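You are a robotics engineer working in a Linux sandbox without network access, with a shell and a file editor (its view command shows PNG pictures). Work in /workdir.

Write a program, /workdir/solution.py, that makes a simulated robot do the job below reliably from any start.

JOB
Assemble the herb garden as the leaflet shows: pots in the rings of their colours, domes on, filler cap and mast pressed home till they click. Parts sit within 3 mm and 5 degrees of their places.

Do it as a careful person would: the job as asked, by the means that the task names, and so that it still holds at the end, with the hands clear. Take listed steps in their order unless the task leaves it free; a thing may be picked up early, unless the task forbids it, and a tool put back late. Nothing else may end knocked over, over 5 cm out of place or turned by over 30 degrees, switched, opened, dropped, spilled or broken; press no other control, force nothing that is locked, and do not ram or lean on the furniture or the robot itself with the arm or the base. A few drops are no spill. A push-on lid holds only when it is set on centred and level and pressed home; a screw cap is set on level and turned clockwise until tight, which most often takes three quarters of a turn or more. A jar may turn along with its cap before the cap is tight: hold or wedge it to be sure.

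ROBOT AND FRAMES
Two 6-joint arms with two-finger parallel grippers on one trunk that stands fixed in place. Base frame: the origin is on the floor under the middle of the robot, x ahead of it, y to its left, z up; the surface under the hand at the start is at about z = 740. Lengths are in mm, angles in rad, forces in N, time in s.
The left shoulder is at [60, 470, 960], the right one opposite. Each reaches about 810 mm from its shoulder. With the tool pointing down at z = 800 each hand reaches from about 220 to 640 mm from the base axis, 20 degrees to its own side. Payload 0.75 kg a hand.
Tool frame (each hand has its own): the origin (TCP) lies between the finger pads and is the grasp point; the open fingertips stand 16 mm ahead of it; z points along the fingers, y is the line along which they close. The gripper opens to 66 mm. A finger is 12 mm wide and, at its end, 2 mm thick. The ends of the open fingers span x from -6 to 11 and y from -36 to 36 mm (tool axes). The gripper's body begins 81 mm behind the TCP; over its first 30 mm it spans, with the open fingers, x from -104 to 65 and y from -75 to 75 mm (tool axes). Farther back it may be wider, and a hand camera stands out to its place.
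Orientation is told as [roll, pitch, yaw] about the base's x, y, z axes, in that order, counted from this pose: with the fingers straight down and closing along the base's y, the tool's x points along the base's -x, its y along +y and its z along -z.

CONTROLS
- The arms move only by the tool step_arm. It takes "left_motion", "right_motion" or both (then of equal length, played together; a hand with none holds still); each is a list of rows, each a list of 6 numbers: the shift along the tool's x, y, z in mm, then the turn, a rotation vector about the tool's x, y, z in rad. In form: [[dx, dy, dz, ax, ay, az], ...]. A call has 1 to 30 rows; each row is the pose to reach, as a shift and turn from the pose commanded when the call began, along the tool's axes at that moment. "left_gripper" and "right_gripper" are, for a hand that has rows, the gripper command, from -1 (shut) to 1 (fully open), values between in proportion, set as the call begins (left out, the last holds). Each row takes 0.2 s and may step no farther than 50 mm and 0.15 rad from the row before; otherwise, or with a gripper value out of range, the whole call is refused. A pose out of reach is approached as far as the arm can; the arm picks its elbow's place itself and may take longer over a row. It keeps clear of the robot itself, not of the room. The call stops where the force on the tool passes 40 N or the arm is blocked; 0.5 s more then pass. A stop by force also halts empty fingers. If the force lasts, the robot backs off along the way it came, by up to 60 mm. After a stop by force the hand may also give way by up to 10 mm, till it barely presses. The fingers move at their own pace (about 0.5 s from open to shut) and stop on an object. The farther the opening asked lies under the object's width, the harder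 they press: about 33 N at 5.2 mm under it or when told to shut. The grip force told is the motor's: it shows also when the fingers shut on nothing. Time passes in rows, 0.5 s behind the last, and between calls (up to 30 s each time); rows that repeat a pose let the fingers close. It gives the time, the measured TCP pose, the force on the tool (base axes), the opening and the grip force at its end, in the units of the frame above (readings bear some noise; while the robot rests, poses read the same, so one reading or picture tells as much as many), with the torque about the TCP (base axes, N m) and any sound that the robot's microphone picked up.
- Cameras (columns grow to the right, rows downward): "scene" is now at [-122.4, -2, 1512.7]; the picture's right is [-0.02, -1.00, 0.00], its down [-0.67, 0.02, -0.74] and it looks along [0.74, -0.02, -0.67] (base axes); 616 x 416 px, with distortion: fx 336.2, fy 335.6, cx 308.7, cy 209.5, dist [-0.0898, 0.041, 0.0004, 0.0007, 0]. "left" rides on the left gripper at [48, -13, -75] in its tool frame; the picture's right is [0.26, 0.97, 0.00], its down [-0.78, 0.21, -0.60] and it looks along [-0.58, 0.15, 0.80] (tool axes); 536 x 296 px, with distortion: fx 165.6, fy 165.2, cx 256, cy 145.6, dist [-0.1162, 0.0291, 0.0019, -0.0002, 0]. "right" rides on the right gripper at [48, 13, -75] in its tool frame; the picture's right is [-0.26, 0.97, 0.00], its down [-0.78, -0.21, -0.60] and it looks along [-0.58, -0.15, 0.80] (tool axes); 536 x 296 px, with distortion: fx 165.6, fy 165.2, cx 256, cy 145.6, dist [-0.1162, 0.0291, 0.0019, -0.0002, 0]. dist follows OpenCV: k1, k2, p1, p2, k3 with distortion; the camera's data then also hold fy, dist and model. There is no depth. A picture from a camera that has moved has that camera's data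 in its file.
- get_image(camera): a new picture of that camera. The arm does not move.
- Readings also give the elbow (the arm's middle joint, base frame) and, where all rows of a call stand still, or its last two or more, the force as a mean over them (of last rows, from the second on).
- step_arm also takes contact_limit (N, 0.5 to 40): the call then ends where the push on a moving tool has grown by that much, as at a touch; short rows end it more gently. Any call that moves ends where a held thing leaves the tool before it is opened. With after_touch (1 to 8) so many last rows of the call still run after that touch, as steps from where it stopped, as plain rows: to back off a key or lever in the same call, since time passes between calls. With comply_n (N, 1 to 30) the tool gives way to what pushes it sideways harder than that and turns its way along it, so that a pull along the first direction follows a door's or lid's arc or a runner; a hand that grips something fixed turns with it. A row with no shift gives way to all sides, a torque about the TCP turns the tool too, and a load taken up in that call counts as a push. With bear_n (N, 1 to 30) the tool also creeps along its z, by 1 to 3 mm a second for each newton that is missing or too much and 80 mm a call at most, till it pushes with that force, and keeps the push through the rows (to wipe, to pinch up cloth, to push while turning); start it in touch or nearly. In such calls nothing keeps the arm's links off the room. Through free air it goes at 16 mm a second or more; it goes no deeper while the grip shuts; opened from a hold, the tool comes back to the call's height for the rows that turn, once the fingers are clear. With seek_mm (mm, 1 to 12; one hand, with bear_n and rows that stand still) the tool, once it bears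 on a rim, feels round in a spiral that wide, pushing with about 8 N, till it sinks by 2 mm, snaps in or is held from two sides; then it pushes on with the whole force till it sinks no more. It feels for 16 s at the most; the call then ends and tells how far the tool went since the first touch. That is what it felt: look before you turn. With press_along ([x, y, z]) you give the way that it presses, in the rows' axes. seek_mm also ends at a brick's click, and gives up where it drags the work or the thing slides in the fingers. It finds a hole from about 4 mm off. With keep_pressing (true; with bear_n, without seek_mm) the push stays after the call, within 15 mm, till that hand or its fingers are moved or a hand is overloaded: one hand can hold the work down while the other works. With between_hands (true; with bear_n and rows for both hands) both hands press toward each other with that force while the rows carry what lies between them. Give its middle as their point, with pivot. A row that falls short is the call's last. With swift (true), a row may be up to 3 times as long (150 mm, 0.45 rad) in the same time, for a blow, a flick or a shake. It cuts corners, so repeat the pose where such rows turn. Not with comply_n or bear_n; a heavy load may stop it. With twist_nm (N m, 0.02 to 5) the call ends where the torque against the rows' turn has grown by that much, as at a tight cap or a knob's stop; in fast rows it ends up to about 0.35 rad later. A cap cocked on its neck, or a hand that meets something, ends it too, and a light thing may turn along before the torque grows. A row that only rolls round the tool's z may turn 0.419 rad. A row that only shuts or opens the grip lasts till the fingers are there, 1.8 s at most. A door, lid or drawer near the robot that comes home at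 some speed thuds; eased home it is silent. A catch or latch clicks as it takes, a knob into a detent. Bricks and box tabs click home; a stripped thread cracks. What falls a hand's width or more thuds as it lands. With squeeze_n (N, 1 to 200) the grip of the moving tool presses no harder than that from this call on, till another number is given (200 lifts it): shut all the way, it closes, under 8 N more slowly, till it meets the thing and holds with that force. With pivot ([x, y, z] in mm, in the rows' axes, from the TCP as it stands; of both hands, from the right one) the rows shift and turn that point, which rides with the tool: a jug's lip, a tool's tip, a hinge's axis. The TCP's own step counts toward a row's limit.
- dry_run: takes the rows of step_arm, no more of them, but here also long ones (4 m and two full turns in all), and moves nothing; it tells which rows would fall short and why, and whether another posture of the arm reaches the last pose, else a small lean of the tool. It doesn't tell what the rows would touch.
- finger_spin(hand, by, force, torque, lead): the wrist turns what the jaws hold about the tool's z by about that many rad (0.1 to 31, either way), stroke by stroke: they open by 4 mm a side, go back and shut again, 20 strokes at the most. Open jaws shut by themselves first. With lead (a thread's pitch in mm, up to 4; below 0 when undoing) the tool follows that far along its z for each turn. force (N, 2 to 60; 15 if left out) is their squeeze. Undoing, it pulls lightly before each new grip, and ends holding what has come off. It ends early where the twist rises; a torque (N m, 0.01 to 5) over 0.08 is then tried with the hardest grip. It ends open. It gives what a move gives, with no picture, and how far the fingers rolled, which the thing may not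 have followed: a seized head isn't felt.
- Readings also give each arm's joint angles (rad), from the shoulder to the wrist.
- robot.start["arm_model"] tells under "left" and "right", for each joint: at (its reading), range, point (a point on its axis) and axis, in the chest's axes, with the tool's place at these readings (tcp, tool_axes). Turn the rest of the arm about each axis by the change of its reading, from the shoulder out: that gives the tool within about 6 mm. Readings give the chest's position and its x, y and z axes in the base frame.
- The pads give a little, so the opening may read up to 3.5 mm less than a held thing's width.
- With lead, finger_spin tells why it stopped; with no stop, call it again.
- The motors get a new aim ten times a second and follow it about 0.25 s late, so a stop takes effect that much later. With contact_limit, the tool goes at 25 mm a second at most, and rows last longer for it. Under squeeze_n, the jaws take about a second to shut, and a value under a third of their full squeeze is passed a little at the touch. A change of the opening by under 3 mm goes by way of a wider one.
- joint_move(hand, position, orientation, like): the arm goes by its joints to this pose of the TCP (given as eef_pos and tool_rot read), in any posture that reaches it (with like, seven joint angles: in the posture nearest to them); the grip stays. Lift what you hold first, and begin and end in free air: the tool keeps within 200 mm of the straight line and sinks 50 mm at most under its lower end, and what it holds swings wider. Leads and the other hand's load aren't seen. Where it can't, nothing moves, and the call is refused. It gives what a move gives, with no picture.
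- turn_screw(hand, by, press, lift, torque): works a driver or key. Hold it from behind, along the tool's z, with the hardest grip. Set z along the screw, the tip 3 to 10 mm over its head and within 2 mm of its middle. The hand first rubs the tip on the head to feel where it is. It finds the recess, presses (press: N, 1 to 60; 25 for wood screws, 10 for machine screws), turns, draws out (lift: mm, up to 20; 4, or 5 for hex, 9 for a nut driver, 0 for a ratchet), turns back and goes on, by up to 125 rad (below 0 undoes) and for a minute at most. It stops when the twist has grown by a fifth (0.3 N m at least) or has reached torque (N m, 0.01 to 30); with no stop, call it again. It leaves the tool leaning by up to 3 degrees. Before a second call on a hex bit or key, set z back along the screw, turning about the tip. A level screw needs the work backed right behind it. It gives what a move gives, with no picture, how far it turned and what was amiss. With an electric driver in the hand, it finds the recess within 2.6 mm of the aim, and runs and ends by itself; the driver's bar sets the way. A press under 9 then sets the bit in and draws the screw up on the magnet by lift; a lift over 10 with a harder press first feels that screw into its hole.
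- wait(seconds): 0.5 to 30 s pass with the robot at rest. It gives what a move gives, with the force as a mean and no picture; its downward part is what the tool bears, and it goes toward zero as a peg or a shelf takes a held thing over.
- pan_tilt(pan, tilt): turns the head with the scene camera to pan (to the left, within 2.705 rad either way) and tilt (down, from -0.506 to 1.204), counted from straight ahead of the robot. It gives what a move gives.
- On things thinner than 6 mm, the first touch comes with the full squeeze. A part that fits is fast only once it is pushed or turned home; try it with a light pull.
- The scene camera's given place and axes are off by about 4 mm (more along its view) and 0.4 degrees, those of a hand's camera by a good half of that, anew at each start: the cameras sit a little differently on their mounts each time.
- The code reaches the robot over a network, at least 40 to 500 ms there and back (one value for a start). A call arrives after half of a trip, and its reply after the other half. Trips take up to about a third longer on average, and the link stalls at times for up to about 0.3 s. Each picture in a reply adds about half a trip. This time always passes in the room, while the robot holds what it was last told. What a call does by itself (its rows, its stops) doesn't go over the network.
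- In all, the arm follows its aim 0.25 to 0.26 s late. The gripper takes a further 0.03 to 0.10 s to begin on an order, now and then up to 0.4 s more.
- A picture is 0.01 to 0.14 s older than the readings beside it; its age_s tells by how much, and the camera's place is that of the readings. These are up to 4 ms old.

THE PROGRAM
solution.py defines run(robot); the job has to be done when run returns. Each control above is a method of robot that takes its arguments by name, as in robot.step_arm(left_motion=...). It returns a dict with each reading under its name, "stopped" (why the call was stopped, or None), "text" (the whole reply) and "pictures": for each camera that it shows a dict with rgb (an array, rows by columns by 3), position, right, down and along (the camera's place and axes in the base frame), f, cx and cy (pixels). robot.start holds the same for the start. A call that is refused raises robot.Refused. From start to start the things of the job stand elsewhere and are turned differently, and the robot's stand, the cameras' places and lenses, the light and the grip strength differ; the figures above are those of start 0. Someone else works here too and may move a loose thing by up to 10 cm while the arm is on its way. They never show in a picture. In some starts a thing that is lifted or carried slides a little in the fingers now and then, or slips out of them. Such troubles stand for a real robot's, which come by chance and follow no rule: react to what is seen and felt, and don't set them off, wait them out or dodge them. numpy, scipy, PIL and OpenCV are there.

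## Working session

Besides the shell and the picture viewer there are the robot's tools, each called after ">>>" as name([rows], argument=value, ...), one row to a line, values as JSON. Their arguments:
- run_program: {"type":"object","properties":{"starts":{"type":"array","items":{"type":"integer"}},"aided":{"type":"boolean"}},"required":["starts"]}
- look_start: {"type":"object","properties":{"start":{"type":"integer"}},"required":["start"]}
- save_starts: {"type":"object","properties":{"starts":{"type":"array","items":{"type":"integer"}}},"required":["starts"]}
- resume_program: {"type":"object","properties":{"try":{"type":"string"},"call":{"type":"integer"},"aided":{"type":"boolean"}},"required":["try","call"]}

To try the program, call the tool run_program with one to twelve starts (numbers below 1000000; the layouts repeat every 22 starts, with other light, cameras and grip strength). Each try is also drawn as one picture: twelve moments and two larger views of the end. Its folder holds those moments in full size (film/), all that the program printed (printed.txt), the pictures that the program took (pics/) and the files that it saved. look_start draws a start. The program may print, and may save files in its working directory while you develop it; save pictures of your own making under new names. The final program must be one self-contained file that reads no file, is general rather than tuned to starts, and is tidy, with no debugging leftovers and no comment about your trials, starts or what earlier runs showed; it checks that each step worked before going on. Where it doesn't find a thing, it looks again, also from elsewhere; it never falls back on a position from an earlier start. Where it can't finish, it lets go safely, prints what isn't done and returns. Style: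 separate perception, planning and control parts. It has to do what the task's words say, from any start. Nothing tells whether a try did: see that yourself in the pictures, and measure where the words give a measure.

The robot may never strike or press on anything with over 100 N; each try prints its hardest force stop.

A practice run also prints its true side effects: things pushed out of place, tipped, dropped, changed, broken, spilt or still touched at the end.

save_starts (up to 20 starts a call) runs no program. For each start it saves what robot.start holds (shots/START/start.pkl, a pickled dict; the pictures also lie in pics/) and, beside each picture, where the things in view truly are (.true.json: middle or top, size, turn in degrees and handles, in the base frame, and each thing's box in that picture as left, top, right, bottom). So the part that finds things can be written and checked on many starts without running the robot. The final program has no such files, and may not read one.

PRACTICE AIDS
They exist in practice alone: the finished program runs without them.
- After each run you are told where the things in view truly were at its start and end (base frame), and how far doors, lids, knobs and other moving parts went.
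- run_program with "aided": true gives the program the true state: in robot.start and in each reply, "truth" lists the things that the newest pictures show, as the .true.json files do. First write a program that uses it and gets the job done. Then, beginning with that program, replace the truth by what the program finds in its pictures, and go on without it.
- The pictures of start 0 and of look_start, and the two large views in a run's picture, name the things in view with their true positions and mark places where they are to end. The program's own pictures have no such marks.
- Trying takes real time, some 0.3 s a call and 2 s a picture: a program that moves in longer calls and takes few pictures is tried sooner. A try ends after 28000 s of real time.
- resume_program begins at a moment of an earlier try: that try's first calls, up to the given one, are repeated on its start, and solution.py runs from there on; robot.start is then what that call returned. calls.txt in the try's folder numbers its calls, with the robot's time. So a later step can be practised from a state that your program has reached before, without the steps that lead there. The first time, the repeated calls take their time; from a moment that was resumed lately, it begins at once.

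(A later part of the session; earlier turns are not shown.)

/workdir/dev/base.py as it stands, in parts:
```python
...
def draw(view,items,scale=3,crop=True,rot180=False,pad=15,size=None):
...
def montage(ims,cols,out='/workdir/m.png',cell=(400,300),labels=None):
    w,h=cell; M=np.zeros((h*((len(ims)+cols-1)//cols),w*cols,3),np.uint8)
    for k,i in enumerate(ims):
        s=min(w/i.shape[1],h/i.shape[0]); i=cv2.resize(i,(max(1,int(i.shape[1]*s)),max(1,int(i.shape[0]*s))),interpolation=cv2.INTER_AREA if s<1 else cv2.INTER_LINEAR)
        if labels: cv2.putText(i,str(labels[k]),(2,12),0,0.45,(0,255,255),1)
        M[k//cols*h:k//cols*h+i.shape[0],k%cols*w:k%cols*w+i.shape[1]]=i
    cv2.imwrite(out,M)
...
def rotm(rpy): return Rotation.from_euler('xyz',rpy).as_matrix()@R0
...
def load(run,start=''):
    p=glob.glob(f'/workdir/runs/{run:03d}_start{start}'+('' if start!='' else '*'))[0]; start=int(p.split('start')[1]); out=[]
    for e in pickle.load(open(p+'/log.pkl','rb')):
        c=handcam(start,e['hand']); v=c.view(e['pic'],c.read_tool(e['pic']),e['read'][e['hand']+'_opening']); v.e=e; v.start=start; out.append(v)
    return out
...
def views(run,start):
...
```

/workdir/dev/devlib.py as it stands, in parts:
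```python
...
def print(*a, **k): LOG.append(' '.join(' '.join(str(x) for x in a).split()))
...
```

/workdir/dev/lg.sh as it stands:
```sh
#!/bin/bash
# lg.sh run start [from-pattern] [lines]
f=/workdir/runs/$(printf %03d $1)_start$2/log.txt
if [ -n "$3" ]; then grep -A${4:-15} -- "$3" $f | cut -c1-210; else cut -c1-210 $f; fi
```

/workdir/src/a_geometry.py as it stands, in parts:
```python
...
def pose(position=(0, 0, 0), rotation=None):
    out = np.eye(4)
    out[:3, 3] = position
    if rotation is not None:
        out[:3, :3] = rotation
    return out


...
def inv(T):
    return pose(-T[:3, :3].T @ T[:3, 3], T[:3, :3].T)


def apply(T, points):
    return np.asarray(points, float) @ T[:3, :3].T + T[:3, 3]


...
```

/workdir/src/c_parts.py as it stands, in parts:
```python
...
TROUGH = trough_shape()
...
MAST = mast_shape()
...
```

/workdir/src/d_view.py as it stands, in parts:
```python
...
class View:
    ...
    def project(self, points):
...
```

```bash
cd /workdir; dev/lg.sh 15 14 | head -50 | cut -c1-190
```

```text
== mast: call 310, t=0
v4 close_in mast [ 0.37 0.5 -0.17 -0.2 0.04 -0.13] lean 40 mast 0.74/85 | mast 0.61/78 | mast 0.89/111 | mast 0.83/105
v5 holds mast opening 15.0 tilt 0.6 mast 0.80/81
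v6 holds mast opening 15.0 tilt 0.2 mast 0.74/74 | mast 0.65/70
v7 off [ 2.67 -6.19 69.86] rot [-0.43 1.41 0.06] F [0.0, -0.1, 1.3] trough 0.95/176 | mast 0.84/113 TRUE [ 2.07 -4.69 68. ] tilt 2
v8 off [ 5.72 -4.53 66.06] rot [-1.84 1.33 -0.31] F [0.0, -0.1, 1.3] trough 0.95/160 | mast 0.87/139 TRUE [ 2.07 -4.69 67. ] tilt 2
v9 off [ 0.81 -0.98 58.91] rot [-0.24 0.32 -0.25] F [5.3, 3.4, -0.3] trough 0.95/154 | mast 0.77/135 | mast 0.88/147 | mast 0.88/146 TRUE [ 0.5 -3.09 60. ] tilt 1
v10 off [ 1.39 0.57 52.81] rot [-0.25 -0.28 -0.17] F [-0.6, -0.2, 0.1] trough 0.94/153 | mast 0.83/144 TRUE [ 1.46 -2.79 54. ] tilt 1
v11 off [ 0.16 -1.02 53.14] rot [ 0.17 0. -0.05] F [-3.3, -2.5, -1.2] trough 0.95/153 | mast 0.83/146 TRUE [-0.45 -3.4 54. ] tilt 1
v12 off [0.46 0.49 7.76] rot [ 0.04 -0.01 0.2 ] F [1.1, 0.3, 1.4] trough 0.94/150 | mast 0.79/109 | mast 0.82/113 TRUE [-0.11 -1.19 7. ] tilt 1
v13 off [-2.27 2.01 58.55] rot [ 0.48 0.04 -0.3 ] F [0.2, 0.2, -3.4] trough 0.94/156 | mast 0.85/146 TRUE [-1.37 -0.55 59. ] tilt 1
v14 off [ 1.17 -0.53 53.27] rot [-0.09 -0.12 0.21] F [0.9, 0.1, -0.1] trough 0.95/153 | mast 0.84/144 TRUE [ 0.5 -3.09 54. ] tilt 1
v15 off [-0.44 0.13 9.29] rot [-0. 0.03 -0.1 ] F [-0.1, -0.5, 2.8] trough 0.94/151 | mast 0.77/108 | mast 0.81/112 TRUE [-0.76 -2.45 9. ] tilt 1
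v16 off [ 0.38 0.16 58.93] rot [ 0.02 0.57 -0.25] F [-0.2, 0.3, -3.5] trough 0.95/157 | mast 0.84/141 TRUE [-0.45 -3.4 59. ] tilt 1
v17 off [-1.05 0.08 54.76] rot [ 0.18 -0.16 -0.44] F [3.6, 3.7, -0.5] trough 0.94/154 | mast 0.89/149 TRUE [-1.4 -3.71 55. ] tilt 2
v18 off [-0.19 -0.01 11.89] rot [-0.46 -0.06 -0.16] F [0.5, -0.1, 4.1] trough 0.95/152 | mast 0.83/116 TRUE [-1.71 -2.76 11. ] tilt 1
v19 off [-3.16 0.28 59.65] rot [ 0.58 0.26 -0.21] F [5.0, 4.6, -0.4] trough 0.94/154 | mast 0.86/142 TRUE [-0.83 -1.79 60. ] tilt 1
v20 off [ 0.22 -0.1 55.07] rot [ 0.05 0.12 -0.34] F [0.8, 0.6, 1.4] trough 0.94/151 | mast 0.87/148 TRUE [ 1.66 -3.11 55. ] tilt 1
v21 off [ 0.02 -0.88 11.02] rot [-0.3 0.23 -0.72] F [0.8, 0.1, 4.4] trough 0.93/145 | mast 0.83/118 TRUE [ 0.41 -2.45 11. ] tilt 1
v22 off [-2.22 0.39 59.57] rot [ 0.61 0.09 -0.06] F [-0.1, 0.3, -3.7] trough 0.95/158 | mast 0.90/146 TRUE [-0.54 -2.74 59. ] tilt 2
v23 off [ 1.56 -0.82 53.22] rot [ 0.09 -0.01 0.63] F [0.3, 0.2, 1.0] trough 0.96/152 | mast 0.85/142 TRUE [ 1.96 -4.07 53. ] tilt 2
v24 off [ 1.66 0.95 51.93] rot [-0.16 -0.06 0.03] F [-2.6, -3.7, -1.1] trough 0.95/152 | mast 0.89/150 TRUE [ 2.33 -1.86 52. ] tilt 2
v25 off [ 0.03 0.02 54.14] rot [-0.08 -0.05 0. ] F [-1.6, -1.4, -1.9] trough 0.95/151 | mast 0.86/147 TRUE [ 0.71 -3.41 54. ] tilt 1
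v26 off [ 0.01 -0.66 10.29] rot [-0.58 0.21 -0.38] F [-0.4, 1.0, 2.8] trough 0.94/147 | mast 0.85/117 TRUE [ 0.41 -2.45 9. ] tilt 1
SETBACK the mast does not go in
== mast: call 374, t=663
v28 holds mast opening 15.0 tilt 2.0 mast 0.52/44 | mast 0.73/65 | mast 0.80/70
v29 off [ 0.92 -2.3 70.33] rot [ 1.05 -0.32 -0.35] F [0.3, 0.8, 1.8] trough 0.95/174 | mast 0.88/117 TRUE [ 3.2 -4.73 70. ] tilt 1
v30 off [ 2.6 -1.54 67.79] rot [-0.63 -1.15 -1.35] F [0.3, 0.8, 1.8] trough 0.94/163 | mast 0.96/150 TRUE [ 2.54 -5.98 69. ] tilt 1
v31 off [-3.77 -1.27 60.82] rot [ 0.5 -0.47 -0.55] F [-4.6, -2.8, -1.6] trough 0.93/154 | mast 0.84/140 TRUE [-1.13 -0.83 67. ] tilt 1
v32 off [-0.8 -0.07 54.65] rot [ 0.17 -0.4 -0.54] F [-2.7, -1.9, -0.6] trough 0.93/149 | mast 0.88/149 TRUE [ 1.45 1. 61. ] tilt 1
v33 off [-1.48 3.95 46.85] rot [-2.07 -1.66 0.06] F [-0.2, 0.9, 23.2] trough 0.90/146 | mast 0.32/45 | mast 0.93/148 | mast 0.93/148 TRUE [-4.21 2.41 50. ] tilt 2
v34 off [ 0.25 0.52 58.98] rot [-0.15 -0.29 -0.59] F [5.5, 4.3, -1.0] trough 0.93/150 | mast 0.90/150 TRUE [ 1.82 3.21 62. ] tilt 1
v35 off [ 1.94 0.9 53.07] rot [-0.19 -0.39 -0.39] F [-0.2, 0.8, 1.0] trough 0.93/148 | mast 0.83/141 TRUE [ 3.73 3.79 57. ] tilt 2
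v36 off [-1.17 0.68 53.64] rot [ 0.2 -0.38 -0.12] F [-4.2, -2.4, -0.1] trough 0.93/146 | mast 0.88/151 TRUE [ 1.53 4.17 58. ] tilt 2
v37 off [ 0.12 -1.87 25.07] rot [-0.95 0.31 -0.91] F [-1.2, 1.7, 12.4] trough 0.93/145 | mast 0.91/137 TRUE [-0.38 3.58 29. ] tilt 2
v38 off [-3.64 -0.3 59.72] rot [ 1.01 -0.03 -0.69] F [3.8, 3.6, -1.0] trough 0.93/149 | mast 0.79/134 | mast 0.86/147 TRUE [-0.01 5.79 63. ] tilt 2
v39 off [-0.72 0.98 53.17] rot [ 0.27 -0.15 -0.71] F [-3.5, -2.8, -1.4] trough 0.94/146 | mast 0.84/147 TRUE [ 1.61 7.33 58. ] tilt 2
v40 off [ 0.64 4.9 43.78] rot [-1.99 -1.58 -0.57] F [-1.2, -0.6, 21.1] trough 0.87/137 | mast 0.33/33 | mast 0.87/143 | mast 0.87/144 TRUE [-1.85 8.36 50. ] tilt 2
v41 off [-1.23 0.98 58.74] rot [ 0.09 -0.41 -0.31] F [4.3, 4.0, -1.7] trough 0.93/147 | mast 0.80/136 | mast 0.80/137 TRUE [ 0.65 7.03 65. ] tilt 3
v42 off [-0.51 -2.2 52.59] rot [ 0.03 -0.12 -0.1 ] F [-0.5, 0.4, 0.8] trough 0.93/143 | mast 0.85/146 TRUE [ 1.24 5.12 60. ] tilt 3
v43 off [-0.92 -0.9 55.1 ] rot [ 0.01 0.07 -0.24] F [-4.6, -3.1, -0.5] trough 0.93/146 | mast 0.81/139 TRUE [ 0.65 7.03 62. ] tilt 3
v44 off [ 1.09 2.55 38.56] rot [-1.59 0.03 -0.69] F [-0.1, -0.3, 17.9] trough 0.90/140 | mast 0.37/32 | mast 0.89/142 | mast 0.89/142 TRUE [-0.23 9.9 47. ] tilt 5
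v45 off [-5.67 0.6 58.97] rot [ 2.05 0.41 -0.47] F [3.0, 2.0, -2.0] trough 0.93/148 | mast 0.26/47 | mast 0.79/135 | mast 0.79/135 TRUE [ 0.36 7.99 65. ] tilt 4
v46 off [-0.05 1.25 53.99] rot [ 0.03 -0.58 -0.27] F [-3.5, -3.3, -0.4] trough 0.94/144 | mast 0.78/133 | mast 0.79/135 TRUE [ 1.61 7.33 61. ] tilt 3
v47 off [ 1.46 3.15 37.95] rot [-1.72 -0.52 -0.56] F [0.2, 0.3, 18.5] trough 0.86/133 | mast 0.33/29 | mast 0.88/140 | mast 0.89/142 TRUE [-1.18 9.61 47. ] tilt 5
SETBACK the mast does not go in
== mast: call 425, t=752
SETBACK the mast is not seen in the hand mast 0.23/10 | mast 0.47/18 | mast 0.38/15
```

```bash
cd /workdir/dev; cat > q19.py <<'E'
from base import *
V=views(15,14); ims=[]
for k in (10,29,30,31,33,35,39,42):
    v=V[k]; f=v.e['fits']; tr=[x for x in f if x[0]=='trough'][-1][1]; m=[x for x in f if x[0]=='mast'][-1][1]
    im=draw(v,[(MAST,m),(TROUGH,tr)],scale=5,crop=False); c=(v.project(apply(tr,(0,88,100)))*5).astype(int)
    ims.append(im[max(c[1]-520,0):c[1]+260,c[0]-210:c[0]+210][::-1,::-1].copy()); print(k,'eye',apply(inv(tr),v.eye)-(0,88,72),[ (t['centre'],t['foot_top_z']) for t in v.e['truth'] if t['name']=='lamp mast'])
montage(ims,8,cell=(230,430),labels=(10,29,30,31,33,35,39,42))
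E
python q19.py
```

```text
10 eye [ -61.21 -167.99  134.63] [([444.0, -42.0, 931.0], [816.0, 1046.0])]
29 eye [-129.84  -91.24  130.4 ] [([442.0, -42.0, 947.0], [832.0, 1062.0])]
30 eye [ -15.3  -179.44  133.32] [([441.0, -41.0, 946.0], [830.0, 1061.0])]
31 eye [ -15.22 -179.66  133.29] [([447.0, -39.0, 944.0], [829.0, 1059.0])]
33 eye [ -13.73 -179.42  133.86] [([451.0, -37.0, 927.0], [812.0, 1042.0])]
35 eye [ -13.59 -179.02  133.46] [([450.0, -45.0, 934.0], [818.0, 1049.0])]
39 eye [ -13.34 -179.08  132.53] [([454.0, -44.0, 935.0], [820.0, 1050.0])]
42 eye [ -12.57 -178.8   132.08] [([452.0, -43.0, 937.0], [821.0, 1052.0])]
```

View /workdir/m.png

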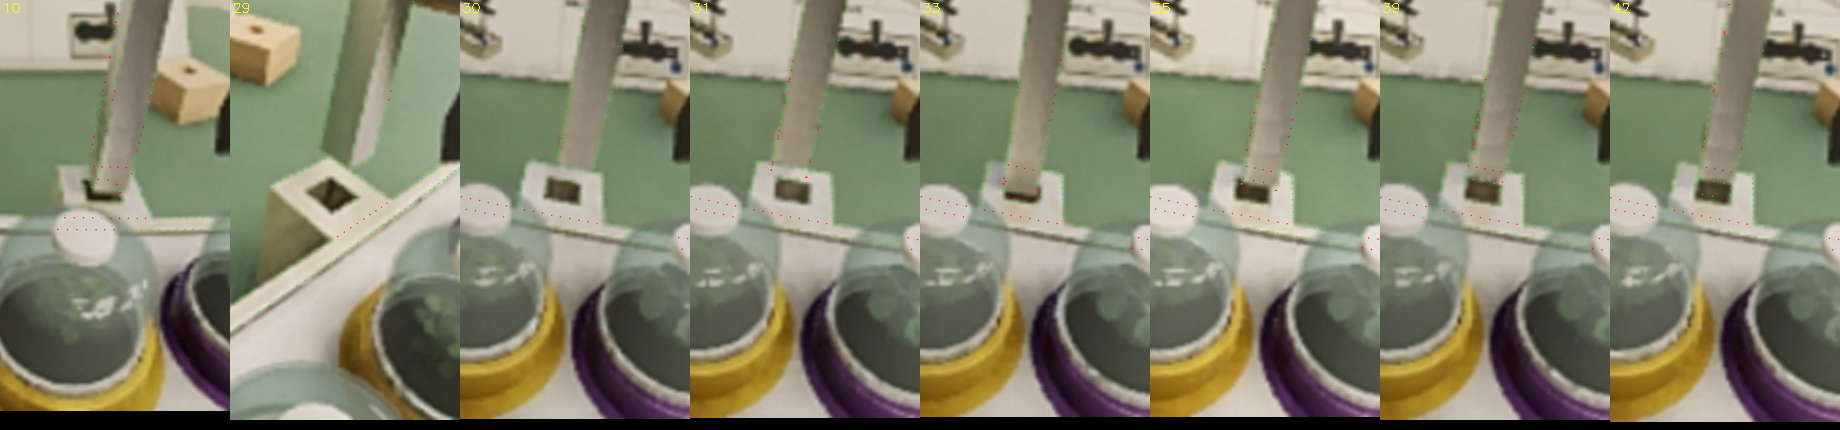

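```bash
cd /workdir/dev; cat > q20.py <<'E'
from base import *
L=pickle.load(open('/workdir/runs/015_start14/log.pkl','rb'))
for i,c in enumerate(L['calls']):
    o=c['out']
    if 'right_eef_pos' in o: T=pose(o['right_eef_pos'],rotm(o['right_tool_rot']))
    t=[t for t in o.get('truth') or [] if t['name']=='lamp mast']
    if t and c['name']=='get_image' and i>55 and i<95: print(i+310,'tool',T[:3,3],'mast in tool',apply(inv(T),t[0]['centre']),'tilt',t[0]['tilt'],'z',t[0]['centre'][2]-T[2,3])
E
python q20.py
```

```text
367 tool [446.8 -44.4 956.3] mast in tool [46.45  7.03 52.51] tilt 1 z -70.29999999999995
374 tool [ 438.4 -471.1  997. ] mast in tool [43.59 10.95 51.7 ] tilt 1 z -68.0
376 tool [ 442.   -46.5 1019.8] mast in tool [46.31  4.88 53.63] tilt 2 z -70.79999999999995
378 tool [ 441.4  -46.1 1017.7] mast in tool [47.15  4.82 52.62] tilt 1 z -70.70000000000005
380 tool [ 441.1  -46.1 1016.6] mast in tool [46.38  5.6  53.18] tilt 1 z -70.60000000000002
382 tool [ 447.2  -45.7 1014.7] mast in tool [46.7   5.21 53.25] tilt 1 z -70.70000000000005
384 tool [ 449.5  -48.  1008.6] mast in tool [46.89  5.72 52.83] tilt 1 z -70.60000000000002
386 tool [454.9 -43.  996. ] mast in tool [49.32  9.28 47.89] tilt 2 z -69.0
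389 tool [ 453.9  -52.  1009. ] mast in tool [50.13  8.38 49.12] tilt 1 z -70.0
391 tool [ 454.6  -53.2 1003.7] mast in tool [50.49  8.61 48.2 ] tilt 2 z -69.70000000000005
393 tool [ 455.8  -52.3 1004.8] mast in tool [50.29  8.65 48.76] tilt 2 z -69.79999999999995
395 tool [458.5 -51.2 974.2] mast in tool [50.43 11.05 46.32] tilt 2 z -68.20000000000005
398 tool [ 458.   -53.9 1009.7] mast in tool [51.17  9.3  48.17] tilt 2 z -69.70000000000005
400 tool [ 458.3  -54.6 1004.6] mast in tool [50.99  8.13 48.05] tilt 2 z -69.60000000000002
402 tool [462.2 -51.  994.3] mast in tool [52.13 11.03 42.76] tilt 2 z -67.29999999999995
```

```bash
cd /workdir; wc -l src/* dev/*; cat dev/build.sh
```

```text
   138 src/a_geometry.py
   115 src/b_shape.py
   214 src/c_parts.py
   191 src/d_view.py
    37 src/e_handcam.py
    75 src/e_layout.py
    63 src/f_kinematics.py
   142 src/g_routes.py
    51 src/h_calibration.py
   106 src/i_choices.py
   159 src/m_arm.py
   101 src/n_fitting.py
   194 src/p_job.py
    75 dev/base.py
    42 dev/bench1.py
     5 dev/build.sh
    67 dev/cal.pkl
    20 dev/cal1.py
    21 dev/cal2.py
    25 dev/cal3.py
    97 dev/devlib.py
    29 dev/e1.py
    38 dev/e2.py
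    23 dev/e3.py
    25 dev/e4.py
    52 dev/e5.py
    35 dev/e6.py
    38 dev/e7.py
    52 dev/explib.py
    33 dev/finger.py
    33 dev/finger2.py
    22 dev/geo1.py
    26 dev/geo2.py
    52 dev/geo3.py
    34 dev/geo4.py
    37 dev/geo5.py
    12 dev/geo6.py
    37 dev/geo7.py
    20 dev/geo8.py
    16 dev/geo9.py
    21 dev/jd.py
    27 dev/k1.py
    35 dev/kinfit.py
    25 dev/lag.py
     4 dev/lg.sh
    14 dev/plan1.py
    13 dev/plot.py
    11 dev/q1.py
    11 dev/q10.py
    13 dev/q11.py
    12 dev/q12.py
    17 dev/q13.py
     6 dev/q14.py
    13 dev/q15.py
     9 dev/q16.py
     7 dev/q17.py
     7 dev/q18.py
     7 dev/q19.py
     5 dev/q2.py
     7 dev/q20.py
    27 dev/q3.py
    16 dev/q4.py
    16 dev/q5.py
     6 dev/q6.py
     5 dev/q7.py
     8 dev/q8.py
     7 dev/q9.py
    41 dev/shapefit.py
    36 dev/vp.py
  2978 total
#!/bin/bash
# build.sh [dev files...] -> solution.py
cd /workdir; cat src/[a-z]_*.py > solution.py
for f in "$@"; do cat dev/$f >> solution.py; done
python -m py_compile solution.py && wc -l solution.py
```

```bash
cd /workdir; cat src/a_geometry.py src/b_shape.py src/c_parts.py
```

```text
"""Assembles the herb garden: float, deck, filler cap, pots, domes, mast, lamp.

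The file has five parts: geometry, part models, perception, planning, control.
Lengths are in mm and angles in rad. A pose is a 4 x 4 matrix.
"""
import itertools
import re

import cv2
import numpy as np
from scipy.spatial import ConvexHull
from scipy.spatial.distance import cdist
from scipy.spatial.transform import Rotation

# ======================================================================
# Geometry
# ======================================================================

TABLE_Z = 740.0
X, Y, Z = np.eye(3)
DEG = np.pi / 180
FINGERS_DOWN = np.diag([-1.0, 1, -1])


def norm(v):
    return float(np.linalg.norm(v))


def unit(v):
    v = np.asarray(v, float)
    return v / np.maximum(np.linalg.norm(v, axis=-1, keepdims=True), 1e-12)


def wrap(angle, period=2 * np.pi):
    return (angle + period / 2) % period - period / 2


def rot(vector):
    return cv2.Rodrigues(np.asarray(vector, float))[0]


def rotvec(matrix):
    return Rotation.from_matrix(matrix).as_rotvec()


def pose(position=(0, 0, 0), rotation=None):
    out = np.eye(4)
    out[:3, 3] = position
    if rotation is not None:
        out[:3, :3] = rotation
    return out


def upright(x, y, z=TABLE_Z, yaw=0.0):
    return pose((x, y, z), rot(Z * yaw))


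def leaning(position, heading, lean, spin=0.0):
    """A tool pose whose fingers lean from straight down toward the heading."""
    return pose(position, rot(Z * heading) @ rot(-Y * lean) @ rot(Z * spin) @ FINGERS_DOWN)


def inv(T):
    return pose(-T[:3, :3].T @ T[:3, 3], T[:3, :3].T)


def apply(T, points):
    return np.asarray(points, float) @ T[:3, :3].T + T[:3, 3]


def shifted(T, vector):
    return pose(T[:3, 3] + vector, T[:3, :3])


def nudged(T, twist):
    """T shifted by twist[:3] and turned about its origin by twist[3:] (outer axes)."""
    return pose(T[:3, 3] + twist[:3], rot(twist[3:]) @ T[:3, :3])


def twist_between(A, B):
    return np.r_[B[:3, 3] - A[:3, 3], rotvec(B[:3, :3] @ A[:3, :3].T)]


def yaw_of(T):
    return float(np.arctan2(T[1, 0] - T[0, 1], T[0, 0] + T[1, 1]))


def tilt_of(T):
    return float(np.arccos(np.clip(T[2, 2], -1, 1)))


def levelled(T, z=None):
    return upright(T[0, 3], T[1, 3], T[2, 3] if z is None else z, yaw_of(T))


def slack_of(shift, lift, tilt, yaw):
    """The root covariance of a pose from spreads in mm and degrees."""
    return np.diag([shift, shift, lift, tilt * DEG, tilt * DEG, yaw * DEG])


def turn_between(a, b):
    """The smallest rotation that takes direction a to direction b."""
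    axis = np.cross(a, b)
    return rot(unit(axis) * np.arctan2(norm(axis), a @ b))


class Solid:
    """A convex body, given by points on it."""

    def __init__(self, points):
        self.points = np.asarray(points, float)
        self.low, self.high = self.points.min(0), self.points.max(0)
        planes = ConvexHull(self.points).equations
        self.planes = planes[np.unique(planes.round(4), axis=0, return_index=True)[1]]

    def distance(self, points):
        """A lower bound of each point's distance; below zero inside."""
        return (points @ self.planes[:, :3].T + self.planes[:, 3]).max(-1)

    def hides(self, points, eye, grow):
        start = self.planes[:, :3] @ eye + self.planes[:, 3] - grow
        rate = (points - eye) @ self.planes[:, :3].T
        rate = np.where(np.abs(rate) < 1e-9, 1e-9, rate)
        crossing = -start / rate
        enter = np.where(rate < 0, crossing, 0.0).max(1).clip(0)
        leave = np.where(rate > 0, crossing, 1.0).min(1).clip(None, 1)
        return enter < leave


def box(xs, ys, zs):
    return Solid(list(itertools.product(xs, ys, zs)))


def lathe(profile, centre=(0, 0)):
    """The convex body of revolution through the (radius, height) pairs."""
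    turns = np.arange(16) * np.pi / 8
    return Solid([(centre[0] + r * np.cos(a), centre[1] + r * np.sin(a), z)
                  for r, z in profile for a in turns])


# ======================================================================
# Part models
# ======================================================================

# Weights on log(red, green, blue): the value drops when one leaves a face of that colour.
TINT = {
    "bright": (1.0, 1.0, 1.0),
    "dark": (-0.7, -0.7, -0.7),
    "pale": (5.0, -4.0, 0.0),
    "green": (-2.0, 2.5, -1.2),
    "yellow": (1.0, 0.7, -1.7),
    "purple": (1.0, -2.4, 1.2),
    "blue": (-1.5, 0.0, 1.5),
    "orange": (2.0, -0.8, -1.2),
    "any": (0.0, 0.0, 0.0),
}


class Shape:
    """The edges that a camera can see on a part, and the solids that make it up.

    The part's origin is the middle of its foot, with z up.
    """

    def __init__(self, spacing):
        self.spacing = spacing
        self.edges = []
        self.creases = []
        self.flanks = []
        self.solids = []

    def _add(self, points, tangents, outward, tint, weight):
        points, tangents, outward, tint = np.broadcast_arrays(
            points, tangents, outward, np.array(TINT[tint]))
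        return np.c_[points, tangents, outward, tint, np.full(len(points), weight)]

    def _segment(self, a, b, outward, tint, weight):
        a, b = np.array(a, float), np.array(b, float)
        count = max(3, int(norm(b - a) / self.spacing))
        points = a + (b - a) * (np.arange(count)[:, None] + 0.5) / count
        return self._add(points, unit(b - a), outward, tint, weight)

    def line(self, a, b, outward, tint, weight=1.0):
        """The border of a face with that tint; outward points away from the face."""
        self.edges.append(self._segment(a, b, outward, tint, weight))

    def rectangle(self, xs, ys, z, tint, side=1, corner=1.0, weight=1.0):
        """A level rectangle with the tinted face inside (side 1) or outside (side -1)."""
        for x, y, sign in zip(xs, ys, (-side, side)):
            self.line((x, ys[0] + corner, z), (x, ys[1] - corner, z), sign * X, tint, weight)
            self.line((xs[0] + corner, y, z), (xs[1] - corner, y, z), sign * Y, tint, weight)

    def block(self, xs, ys, zs, tint, rounding=0.0, weight=1.0):
        """A solid box whose faces look alike, so that only its outline shows."""
        limits = np.array([xs, ys, zs]) + np.array([rounding, -rounding])
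        for along, i, j in itertools.product(range(3), (0, 1), (0, 1)):
            first, second = (along + 1) % 3, (along + 2) % 3
            ends = limits.T.copy()
            ends[:, first], ends[:, second] = limits[first, i], limits[second, j]
            faces = np.eye(3)[[first, second]] * [[2 * i - 1], [2 * j - 1]]
            self.creases.append((self._segment(*ends, faces.sum(0), tint, weight), faces, rounding))
        self.solids.append(box(*limits + 0.7 * np.array([-rounding, rounding])))

    def circle(self, radius, z, tint, side=1, centre=(0, 0), weight=1.0):
        count = max(16, int(2 * np.pi * radius / self.spacing))
        turns = np.arange(count) * 2 * np.pi / count
        radial = np.c_[np.cos(turns), np.sin(turns), 0 * turns]
        self.edges.append(self._add(radial * radius + (*centre, z), np.cross(Z, radial),
                                    side * radial, tint, weight))

    def flank(self, low, high, tint, centre=(0, 0), weight=1.0):
        """The two outlines of a cone between two (radius, height) pairs."""
        self.flanks.append((low, high, tint, np.array([*centre, 0.0]), weight))

    def seen_from(self, eye):
        """Rows of point, tangent, outward direction, tint and weight, and which are in sight."""
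        rows = list(self.edges)
        for edge, faces, rounding in self.creases:
            facing = faces @ (eye - edge[0, :3])
            if facing.prod() < 0:
                rows.append(np.c_[edge[:, :3] + rounding * unit(np.abs(facing[::-1]) @ faces), edge[:, 3:]])
        for (r0, z0), (r1, z1), tint, centre, weight in self.flanks:
            off = eye - centre
            radius_at_eye = r0 + (r1 - r0) * (off[2] - z0) / (z1 - z0)
            spread = np.arccos(np.clip(radius_at_eye / max(norm(off[:2]), 1e-6), -1, 1))
            for sign in (-1, 1):
                angle = np.arctan2(off[1], off[0]) + sign * spread
                radial = np.array([np.cos(angle), np.sin(angle), 0])
                rows.append(self._segment(centre + radial * r0 + Z * z0, centre + radial * r1 + Z * z1,
                                          radial, tint, weight * (0.05 < spread < np.pi - 0.05)))
        rows = np.vstack(rows)
        return rows, ~self.hides(rows[:, :3], eye, -0.4) & (rows[:, 12] > 0)

    def hull_points(self):
        """Points on the solids, close enough together to test for contact."""
        points = [solid.points for solid in self.solids]
        for solid in self.solids:
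            points += [np.linspace(a, b, int(norm(b - a) / 15) + 2)
                       for a, b in itertools.combinations(solid.points, 2)
                       if len(solid.points) == 8 and np.count_nonzero(a - b) == 1]
        return np.unique(np.vstack(points), axis=0)

    def width_at(self, point, direction):
        """How thick the shape is along a line through the point."""
        steps = np.arange(-40, 40, 0.5)
        line = point + np.outer(steps, direction)
        return 0.5 * np.any([solid.distance(line) < 0 for solid in self.solids], axis=0).sum()

    def hides(self, points, eye, grow):
        hidden = np.zeros(len(points), bool)
        for solid in self.solids:
            hidden |= solid.hides(points, eye, grow)
        return hidden


# A finger as convex pieces in the tool frame, with y counted outward from its pad.
FINGER = [
    Solid([(x, y, 15.6) for x in (-1.2, 8.4) for y in (0, 3.2)]
          + [(x, y, z) for x, z in ((-25, -52), (20, -40)) for y in (5.5, 26.5)]),
    Solid([(16 + 10.5 * np.cos(a), y, -50 + 10.5 * np.sin(a))
           for a in np.arange(12) * np.pi / 6 for y in (6.5, 26.6)]),
    box((-18.5, 19), (7, 26.5), (-85, -45)),
]


def finger_outline(opening):
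    """The straight stretches of both fingers' outlines, as a hand's camera sees them."""
    shape = Shape(2.0)
    stretches = [((-1.24, -0.27, 15), (-23.81, 5.95, -48), (-1, -0.5, 0)),
                 ((-0.24, -0.27, 15.71), (7.7, -0.27, 15.71), (0, -1, 0)),
                 ((8.7, 3.04, 15), (16.29, 18.1, -22), (1, 0, 0.3)),
                 ((-18.14, 7.3, -59), (-18.14, 7.3, -66), (-1, -0.5, 0)),
                 ((25.52, 14, -44), (25.52, 25, -44), (1, 0, 1))]
    for mirror in ((1, 1, 1), (1, -1, 1)):
        for a, b, outward in stretches:
            shape.line((a + Y * opening / 2) * mirror, (b + Y * opening / 2) * mirror,
                       np.multiply(outward, mirror), "dark")
    return shape


RIM_Z = 72.0
LEDGE_Z = 62.0
GAUGE_XY = (104.0, 30.0)
SOCKET_XY = (0.0, 88.0)
NECK_XY = (104.0, -28.0)
RING_XY = {"green": (-92.0, 14.0), "yellow": (-26.0, 14.0), "purple": (40.0, 14.0)}
DECK_TOP = 6.0
HANDLE_XY = (-26.0, -40.0)
TENON_Z = 202.5


def trough_shape():
    shape = Shape(4.0)
    shape.rectangle((-140, 140), (-70, 70), RIM_Z, "bright", corner=10)
    shape.rectangle((-133, 133), (-63, 63), RIM_Z, "bright", side=-1, corner=3)
    shape.rectangle((-140, 140), (-70, 70), 0, "pale", corner=10, weight=0.5)
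    shape.line((-19, 107, RIM_Z), (19, 107, RIM_Z), Y, "bright")
    shape.rectangle((-8.5, 8.5), (79.5, 96.5), RIM_Z, "bright", side=-1, weight=2)
    shape.circle(16.2, 22.4, "bright", side=-1, centre=GAUGE_XY, weight=0.5)
    shape.circle(19.2, 22.4, "bright", centre=GAUGE_XY, weight=0.5)
    for side in (1, -1):
        shape.line((19 * side, 72, RIM_Z), (19 * side, 107, RIM_Z), side * X, "bright")
        for thickness, top in ((7, RIM_Z), (13, LEDGE_Z)):
            shape.solids += [box((140 * side, (140 - thickness) * side), (-70, 70), (0, top)),
                             box((-140, 140), (70 * side, (70 - thickness) * side), (0, top))]
    shape.solids += [box((-139, 139), (-69, 69), (-1, 3)), box((-19, 19), (70, 107), (0, RIM_Z))]
    return shape


def deck_shape():
    shape = Shape(4.0)
    shape.block((-132.3, 132.3), (-62.1, 62.1), (0.7, DECK_TOP), "pale")
    for colour, centre in RING_XY.items():
        shape.circle(32, DECK_TOP + 0.3, colour, centre=centre)
        shape.circle(24.9, DECK_TOP + 0.3, colour, side=-1, centre=centre, weight=0.5)
    shape.circle(6.9, DECK_TOP, "bright", side=-1, centre=GAUGE_XY, weight=2)
    shape.circle(9, 18, "bright", side=-1, centre=NECK_XY, weight=2)
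    shape.circle(12.9, DECK_TOP, "dark", centre=NECK_XY)
    x, y = HANDLE_XY
    shape.solids += [box((x - 30, x + 30), (y - 6, y + 6), (DECK_TOP, 30)),
                     lathe([(12.6, DECK_TOP), (12.6, 15), (11, 18)], NECK_XY)]
    return shape


def pot_shape(colour):
    shape = Shape(2.5)
    shape.circle(27.5, 57.5, "any")
    shape.circle(24.5, 58, "dark")
    shape.circle(27.5, 46, "any", weight=0.5)
    shape.circle(19.2, 0, colour)
    shape.flank((27.5, 46), (27.5, 57.5), colour)
    shape.flank((19.2, 0), (23.1, 46), colour)
    shape.solids += [lathe([(27.5, 46), (27.5, 58)]), lathe([(19.2, 0), (23.1, 46)]),
                     lathe([(8, 58), (15, 63), (15, 70), (8, 75)])]
    return shape


def cap_shape():
    shape = Shape(2.0)
    shape.circle(18, 0, "blue")
    shape.circle(17.5, 17, "any")
    shape.flank((18, 0), (18, 16), "blue")
    shape.solids += [lathe([(18, 0), (18, 16), (17.5, 17)])]
    return shape


def float_shape():
    shape = Shape(2.0)
    shape.circle(15, 0, "orange")
    shape.circle(15, 18, "any")
    shape.flank((15, 0), (15, 18), "orange")
    shape.flank((5, 18), (5, 66), "any")
    shape.flank((5, 66), (5, 78), "orange")
    shape.solids += [lathe([(15, 0), (15, 18)]), lathe([(5, 0), (5, 82)])]
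    return shape


def dome_shape():
    shape = Shape(2.0)
    shape.circle(8.7, 43, "bright", weight=1.5)
    shape.circle(8.7, 39.3, "bright")
    shape.circle(24, 8, "bright")
    shape.circle(22.3, 10.5, "bright", side=-1)
    shape.circle(22.6, 0, "any", weight=0.3)
    shape.solids += [lathe([(23.5, 0), (23.5, 26), (8, 39)]), lathe([(8.7, 39.3), (8.7, 43)])]
    return shape


def mast_shape():
    shape = Shape(4.0)
    for a, b in itertools.product((1, -1), (1, -1)):
        shape.line((a * 7.9, b * 7.9, 3), (a * 7.9, b * 7.9, 201), (a, b, 0), "any")
        shape.line((a * 5.8, b * 5.8, 204), (a * 5.8, b * 5.8, 227), (a, b, 0), "dark", weight=2)
    shape.rectangle((-7.9, 7.9), (-7.9, 7.9), 2.5, "any", weight=2)
    shape.rectangle((-7.9, 7.9), (-7.9, 7.9), TENON_Z, "any")
    shape.rectangle((-5.2, 5.2), (-5.2, 5.2), 230, "dark", weight=2)
    shape.solids += [box((-7.9, 7.9), (-7.9, 7.9), (2.5, TENON_Z)), box((-5.8, 5.8), (-5.8, 5.8), (0, 229.5))]
    return shape


def holder_shape():
    shape = Shape(4.0)
    shape.rectangle((-35, 35), (-35, 35), 40, "any")
    shape.rectangle((-35, 35), (-35, 35), 0, "pale")
    shape.solids += [box((-35, 35), (-35, 35), (0, 40))]
    return shape


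def lamp_shape():
    shape = Shape(3.0)
    shape.block((-111, 111), (-55.3, -15), (0, 16.1), "dark", rounding=4)
    shape.block((-16, 16), (23.5, 55.5), (0, 30), "dark", weight=2)
    shape.block((-11.8, 11.8), (-19, 26), (0, 18), "dark", rounding=1)
    shape.circle(5.8, 16.3, "bright", centre=(87.8, -35.1))
    return shape


def block_shape(*solids):
    shape = Shape(1.0)
    shape.solids += solids
    return shape


def hand_shape(opening):
    return block_shape(box((-40, 40), (-75, 75), (-111, -81)), box((-104, 65), (-35, 35), (-220, -81)),
                       *(Solid((piece.points + Y * opening / 2) * (1, side, 1)) for piece in FINGER for side in (1, -1)))


STAND = block_shape(box((-400, 165), (-400, 400), (0, 915)))
TROUGH = trough_shape()
DECK = deck_shape()
POTS = {colour: pot_shape(colour) for colour in RING_XY}
CAP = cap_shape()
FLOAT = float_shape()
DOME = dome_shape()
MAST = mast_shape()
HOLDER = holder_shape()
LAMP = lamp_shape()

PINCH = np.array([3.0, 0, 9.0])


def grips_at(point, leans, heading=0.0):
    """Tool poses that pinch at the point, one for each lean (degrees), the best first."""
    return [leaning(point, heading, lean * DEG) @ pose(-PINCH) for lean in leans]


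class Part:
    """How a part is held and where it goes.

    It looks the same after a turn by 1 / folds, sits at `seat` on its base,
    and first meets the base when it is `entry` above that seat.
    Where it hides its seat from the hand that holds it, the other hand watches the point `watch`.
    A tight part without a lead-in goes in corner first: `corner` gives that corner's
    x and y, and how far above the seat it meets the hole. A `loose` part has to be centred by hand.
    """

    def __init__(self, shape, hand, grips, folds, base, seat, entry, watch=None, corner=None,
                 loose=False, clicks=False):
        self.shape, self.hand, self.grips = shape, hand, grips
        self.turns = [upright(0, 0, 0, 2 * np.pi * k / folds) for k in range(folds)]
        self.base, self.seat, self.entry = base, pose(seat), entry
        self.watch, self.corner, self.loose, self.clicks = watch, corner, loose, clicks


def grip_width(shape, grip):
    return shape.width_at(apply(grip, PINCH), grip[:3, 1])


ROUND = 24
PARTS = {
    "float": Part(FLOAT, "right", grips_at((0, 0, 70), (20, 30, 10, 40, 50)), ROUND, "trough", (*GAUGE_XY, 10), 12),
    "deck": Part(DECK, "left", grips_at((*HANDLE_XY, 18), (15, 25, 5, 35)), 1, "trough", (0, 0, LEDGE_Z), 30,
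                 watch=(80, 10, 15), corner=(132, 62, 10)),
    "cap": Part(CAP, "right", grips_at((0, 0, 12), (15, 25, 5, 35, 45)), ROUND, "deck", (*NECK_XY, 6.3), 12,
                loose=True, clicks=True),
    **{colour + " pot": Part(POTS[colour], "right", grips_at((0, 0, 57.5), (20, 30, 10, 40, 50)), ROUND,
                             "deck", (*xy, -40), 46, loose=True) for colour, xy in RING_XY.items()},
    **{colour + " dome": Part(DOME, "right", grips_at((0, 0, 22), (25, 35, 15, 45, 5)), ROUND,
                              "deck", (*xy, 10.7), 8, corner=(-16, 16, 8), loose=True)
       for colour, xy in RING_XY.items()},
    "mast": Part(MAST, "right", grips_at((0, 0, 170), (45, 40, 50, 58)), 4, "trough", (*SOCKET_XY, 22), 50,
                 watch=(0, 0, 58), clicks=True),
    "lamp": Part(LAMP, "left", grips_at((0, 5, 12), (45, 40, 50, 35, 55), np.pi / 2)
                 + grips_at((-32, -35, 11), (35, 42, 25)), 1, "mast", (0, -39.5, TENON_Z), 28, watch=(0, 39.5, 15)),
}
SHAPES = {"trough": TROUGH, "holder": HOLDER, **{name: part.shape for name, part in PARTS.items()}}
```

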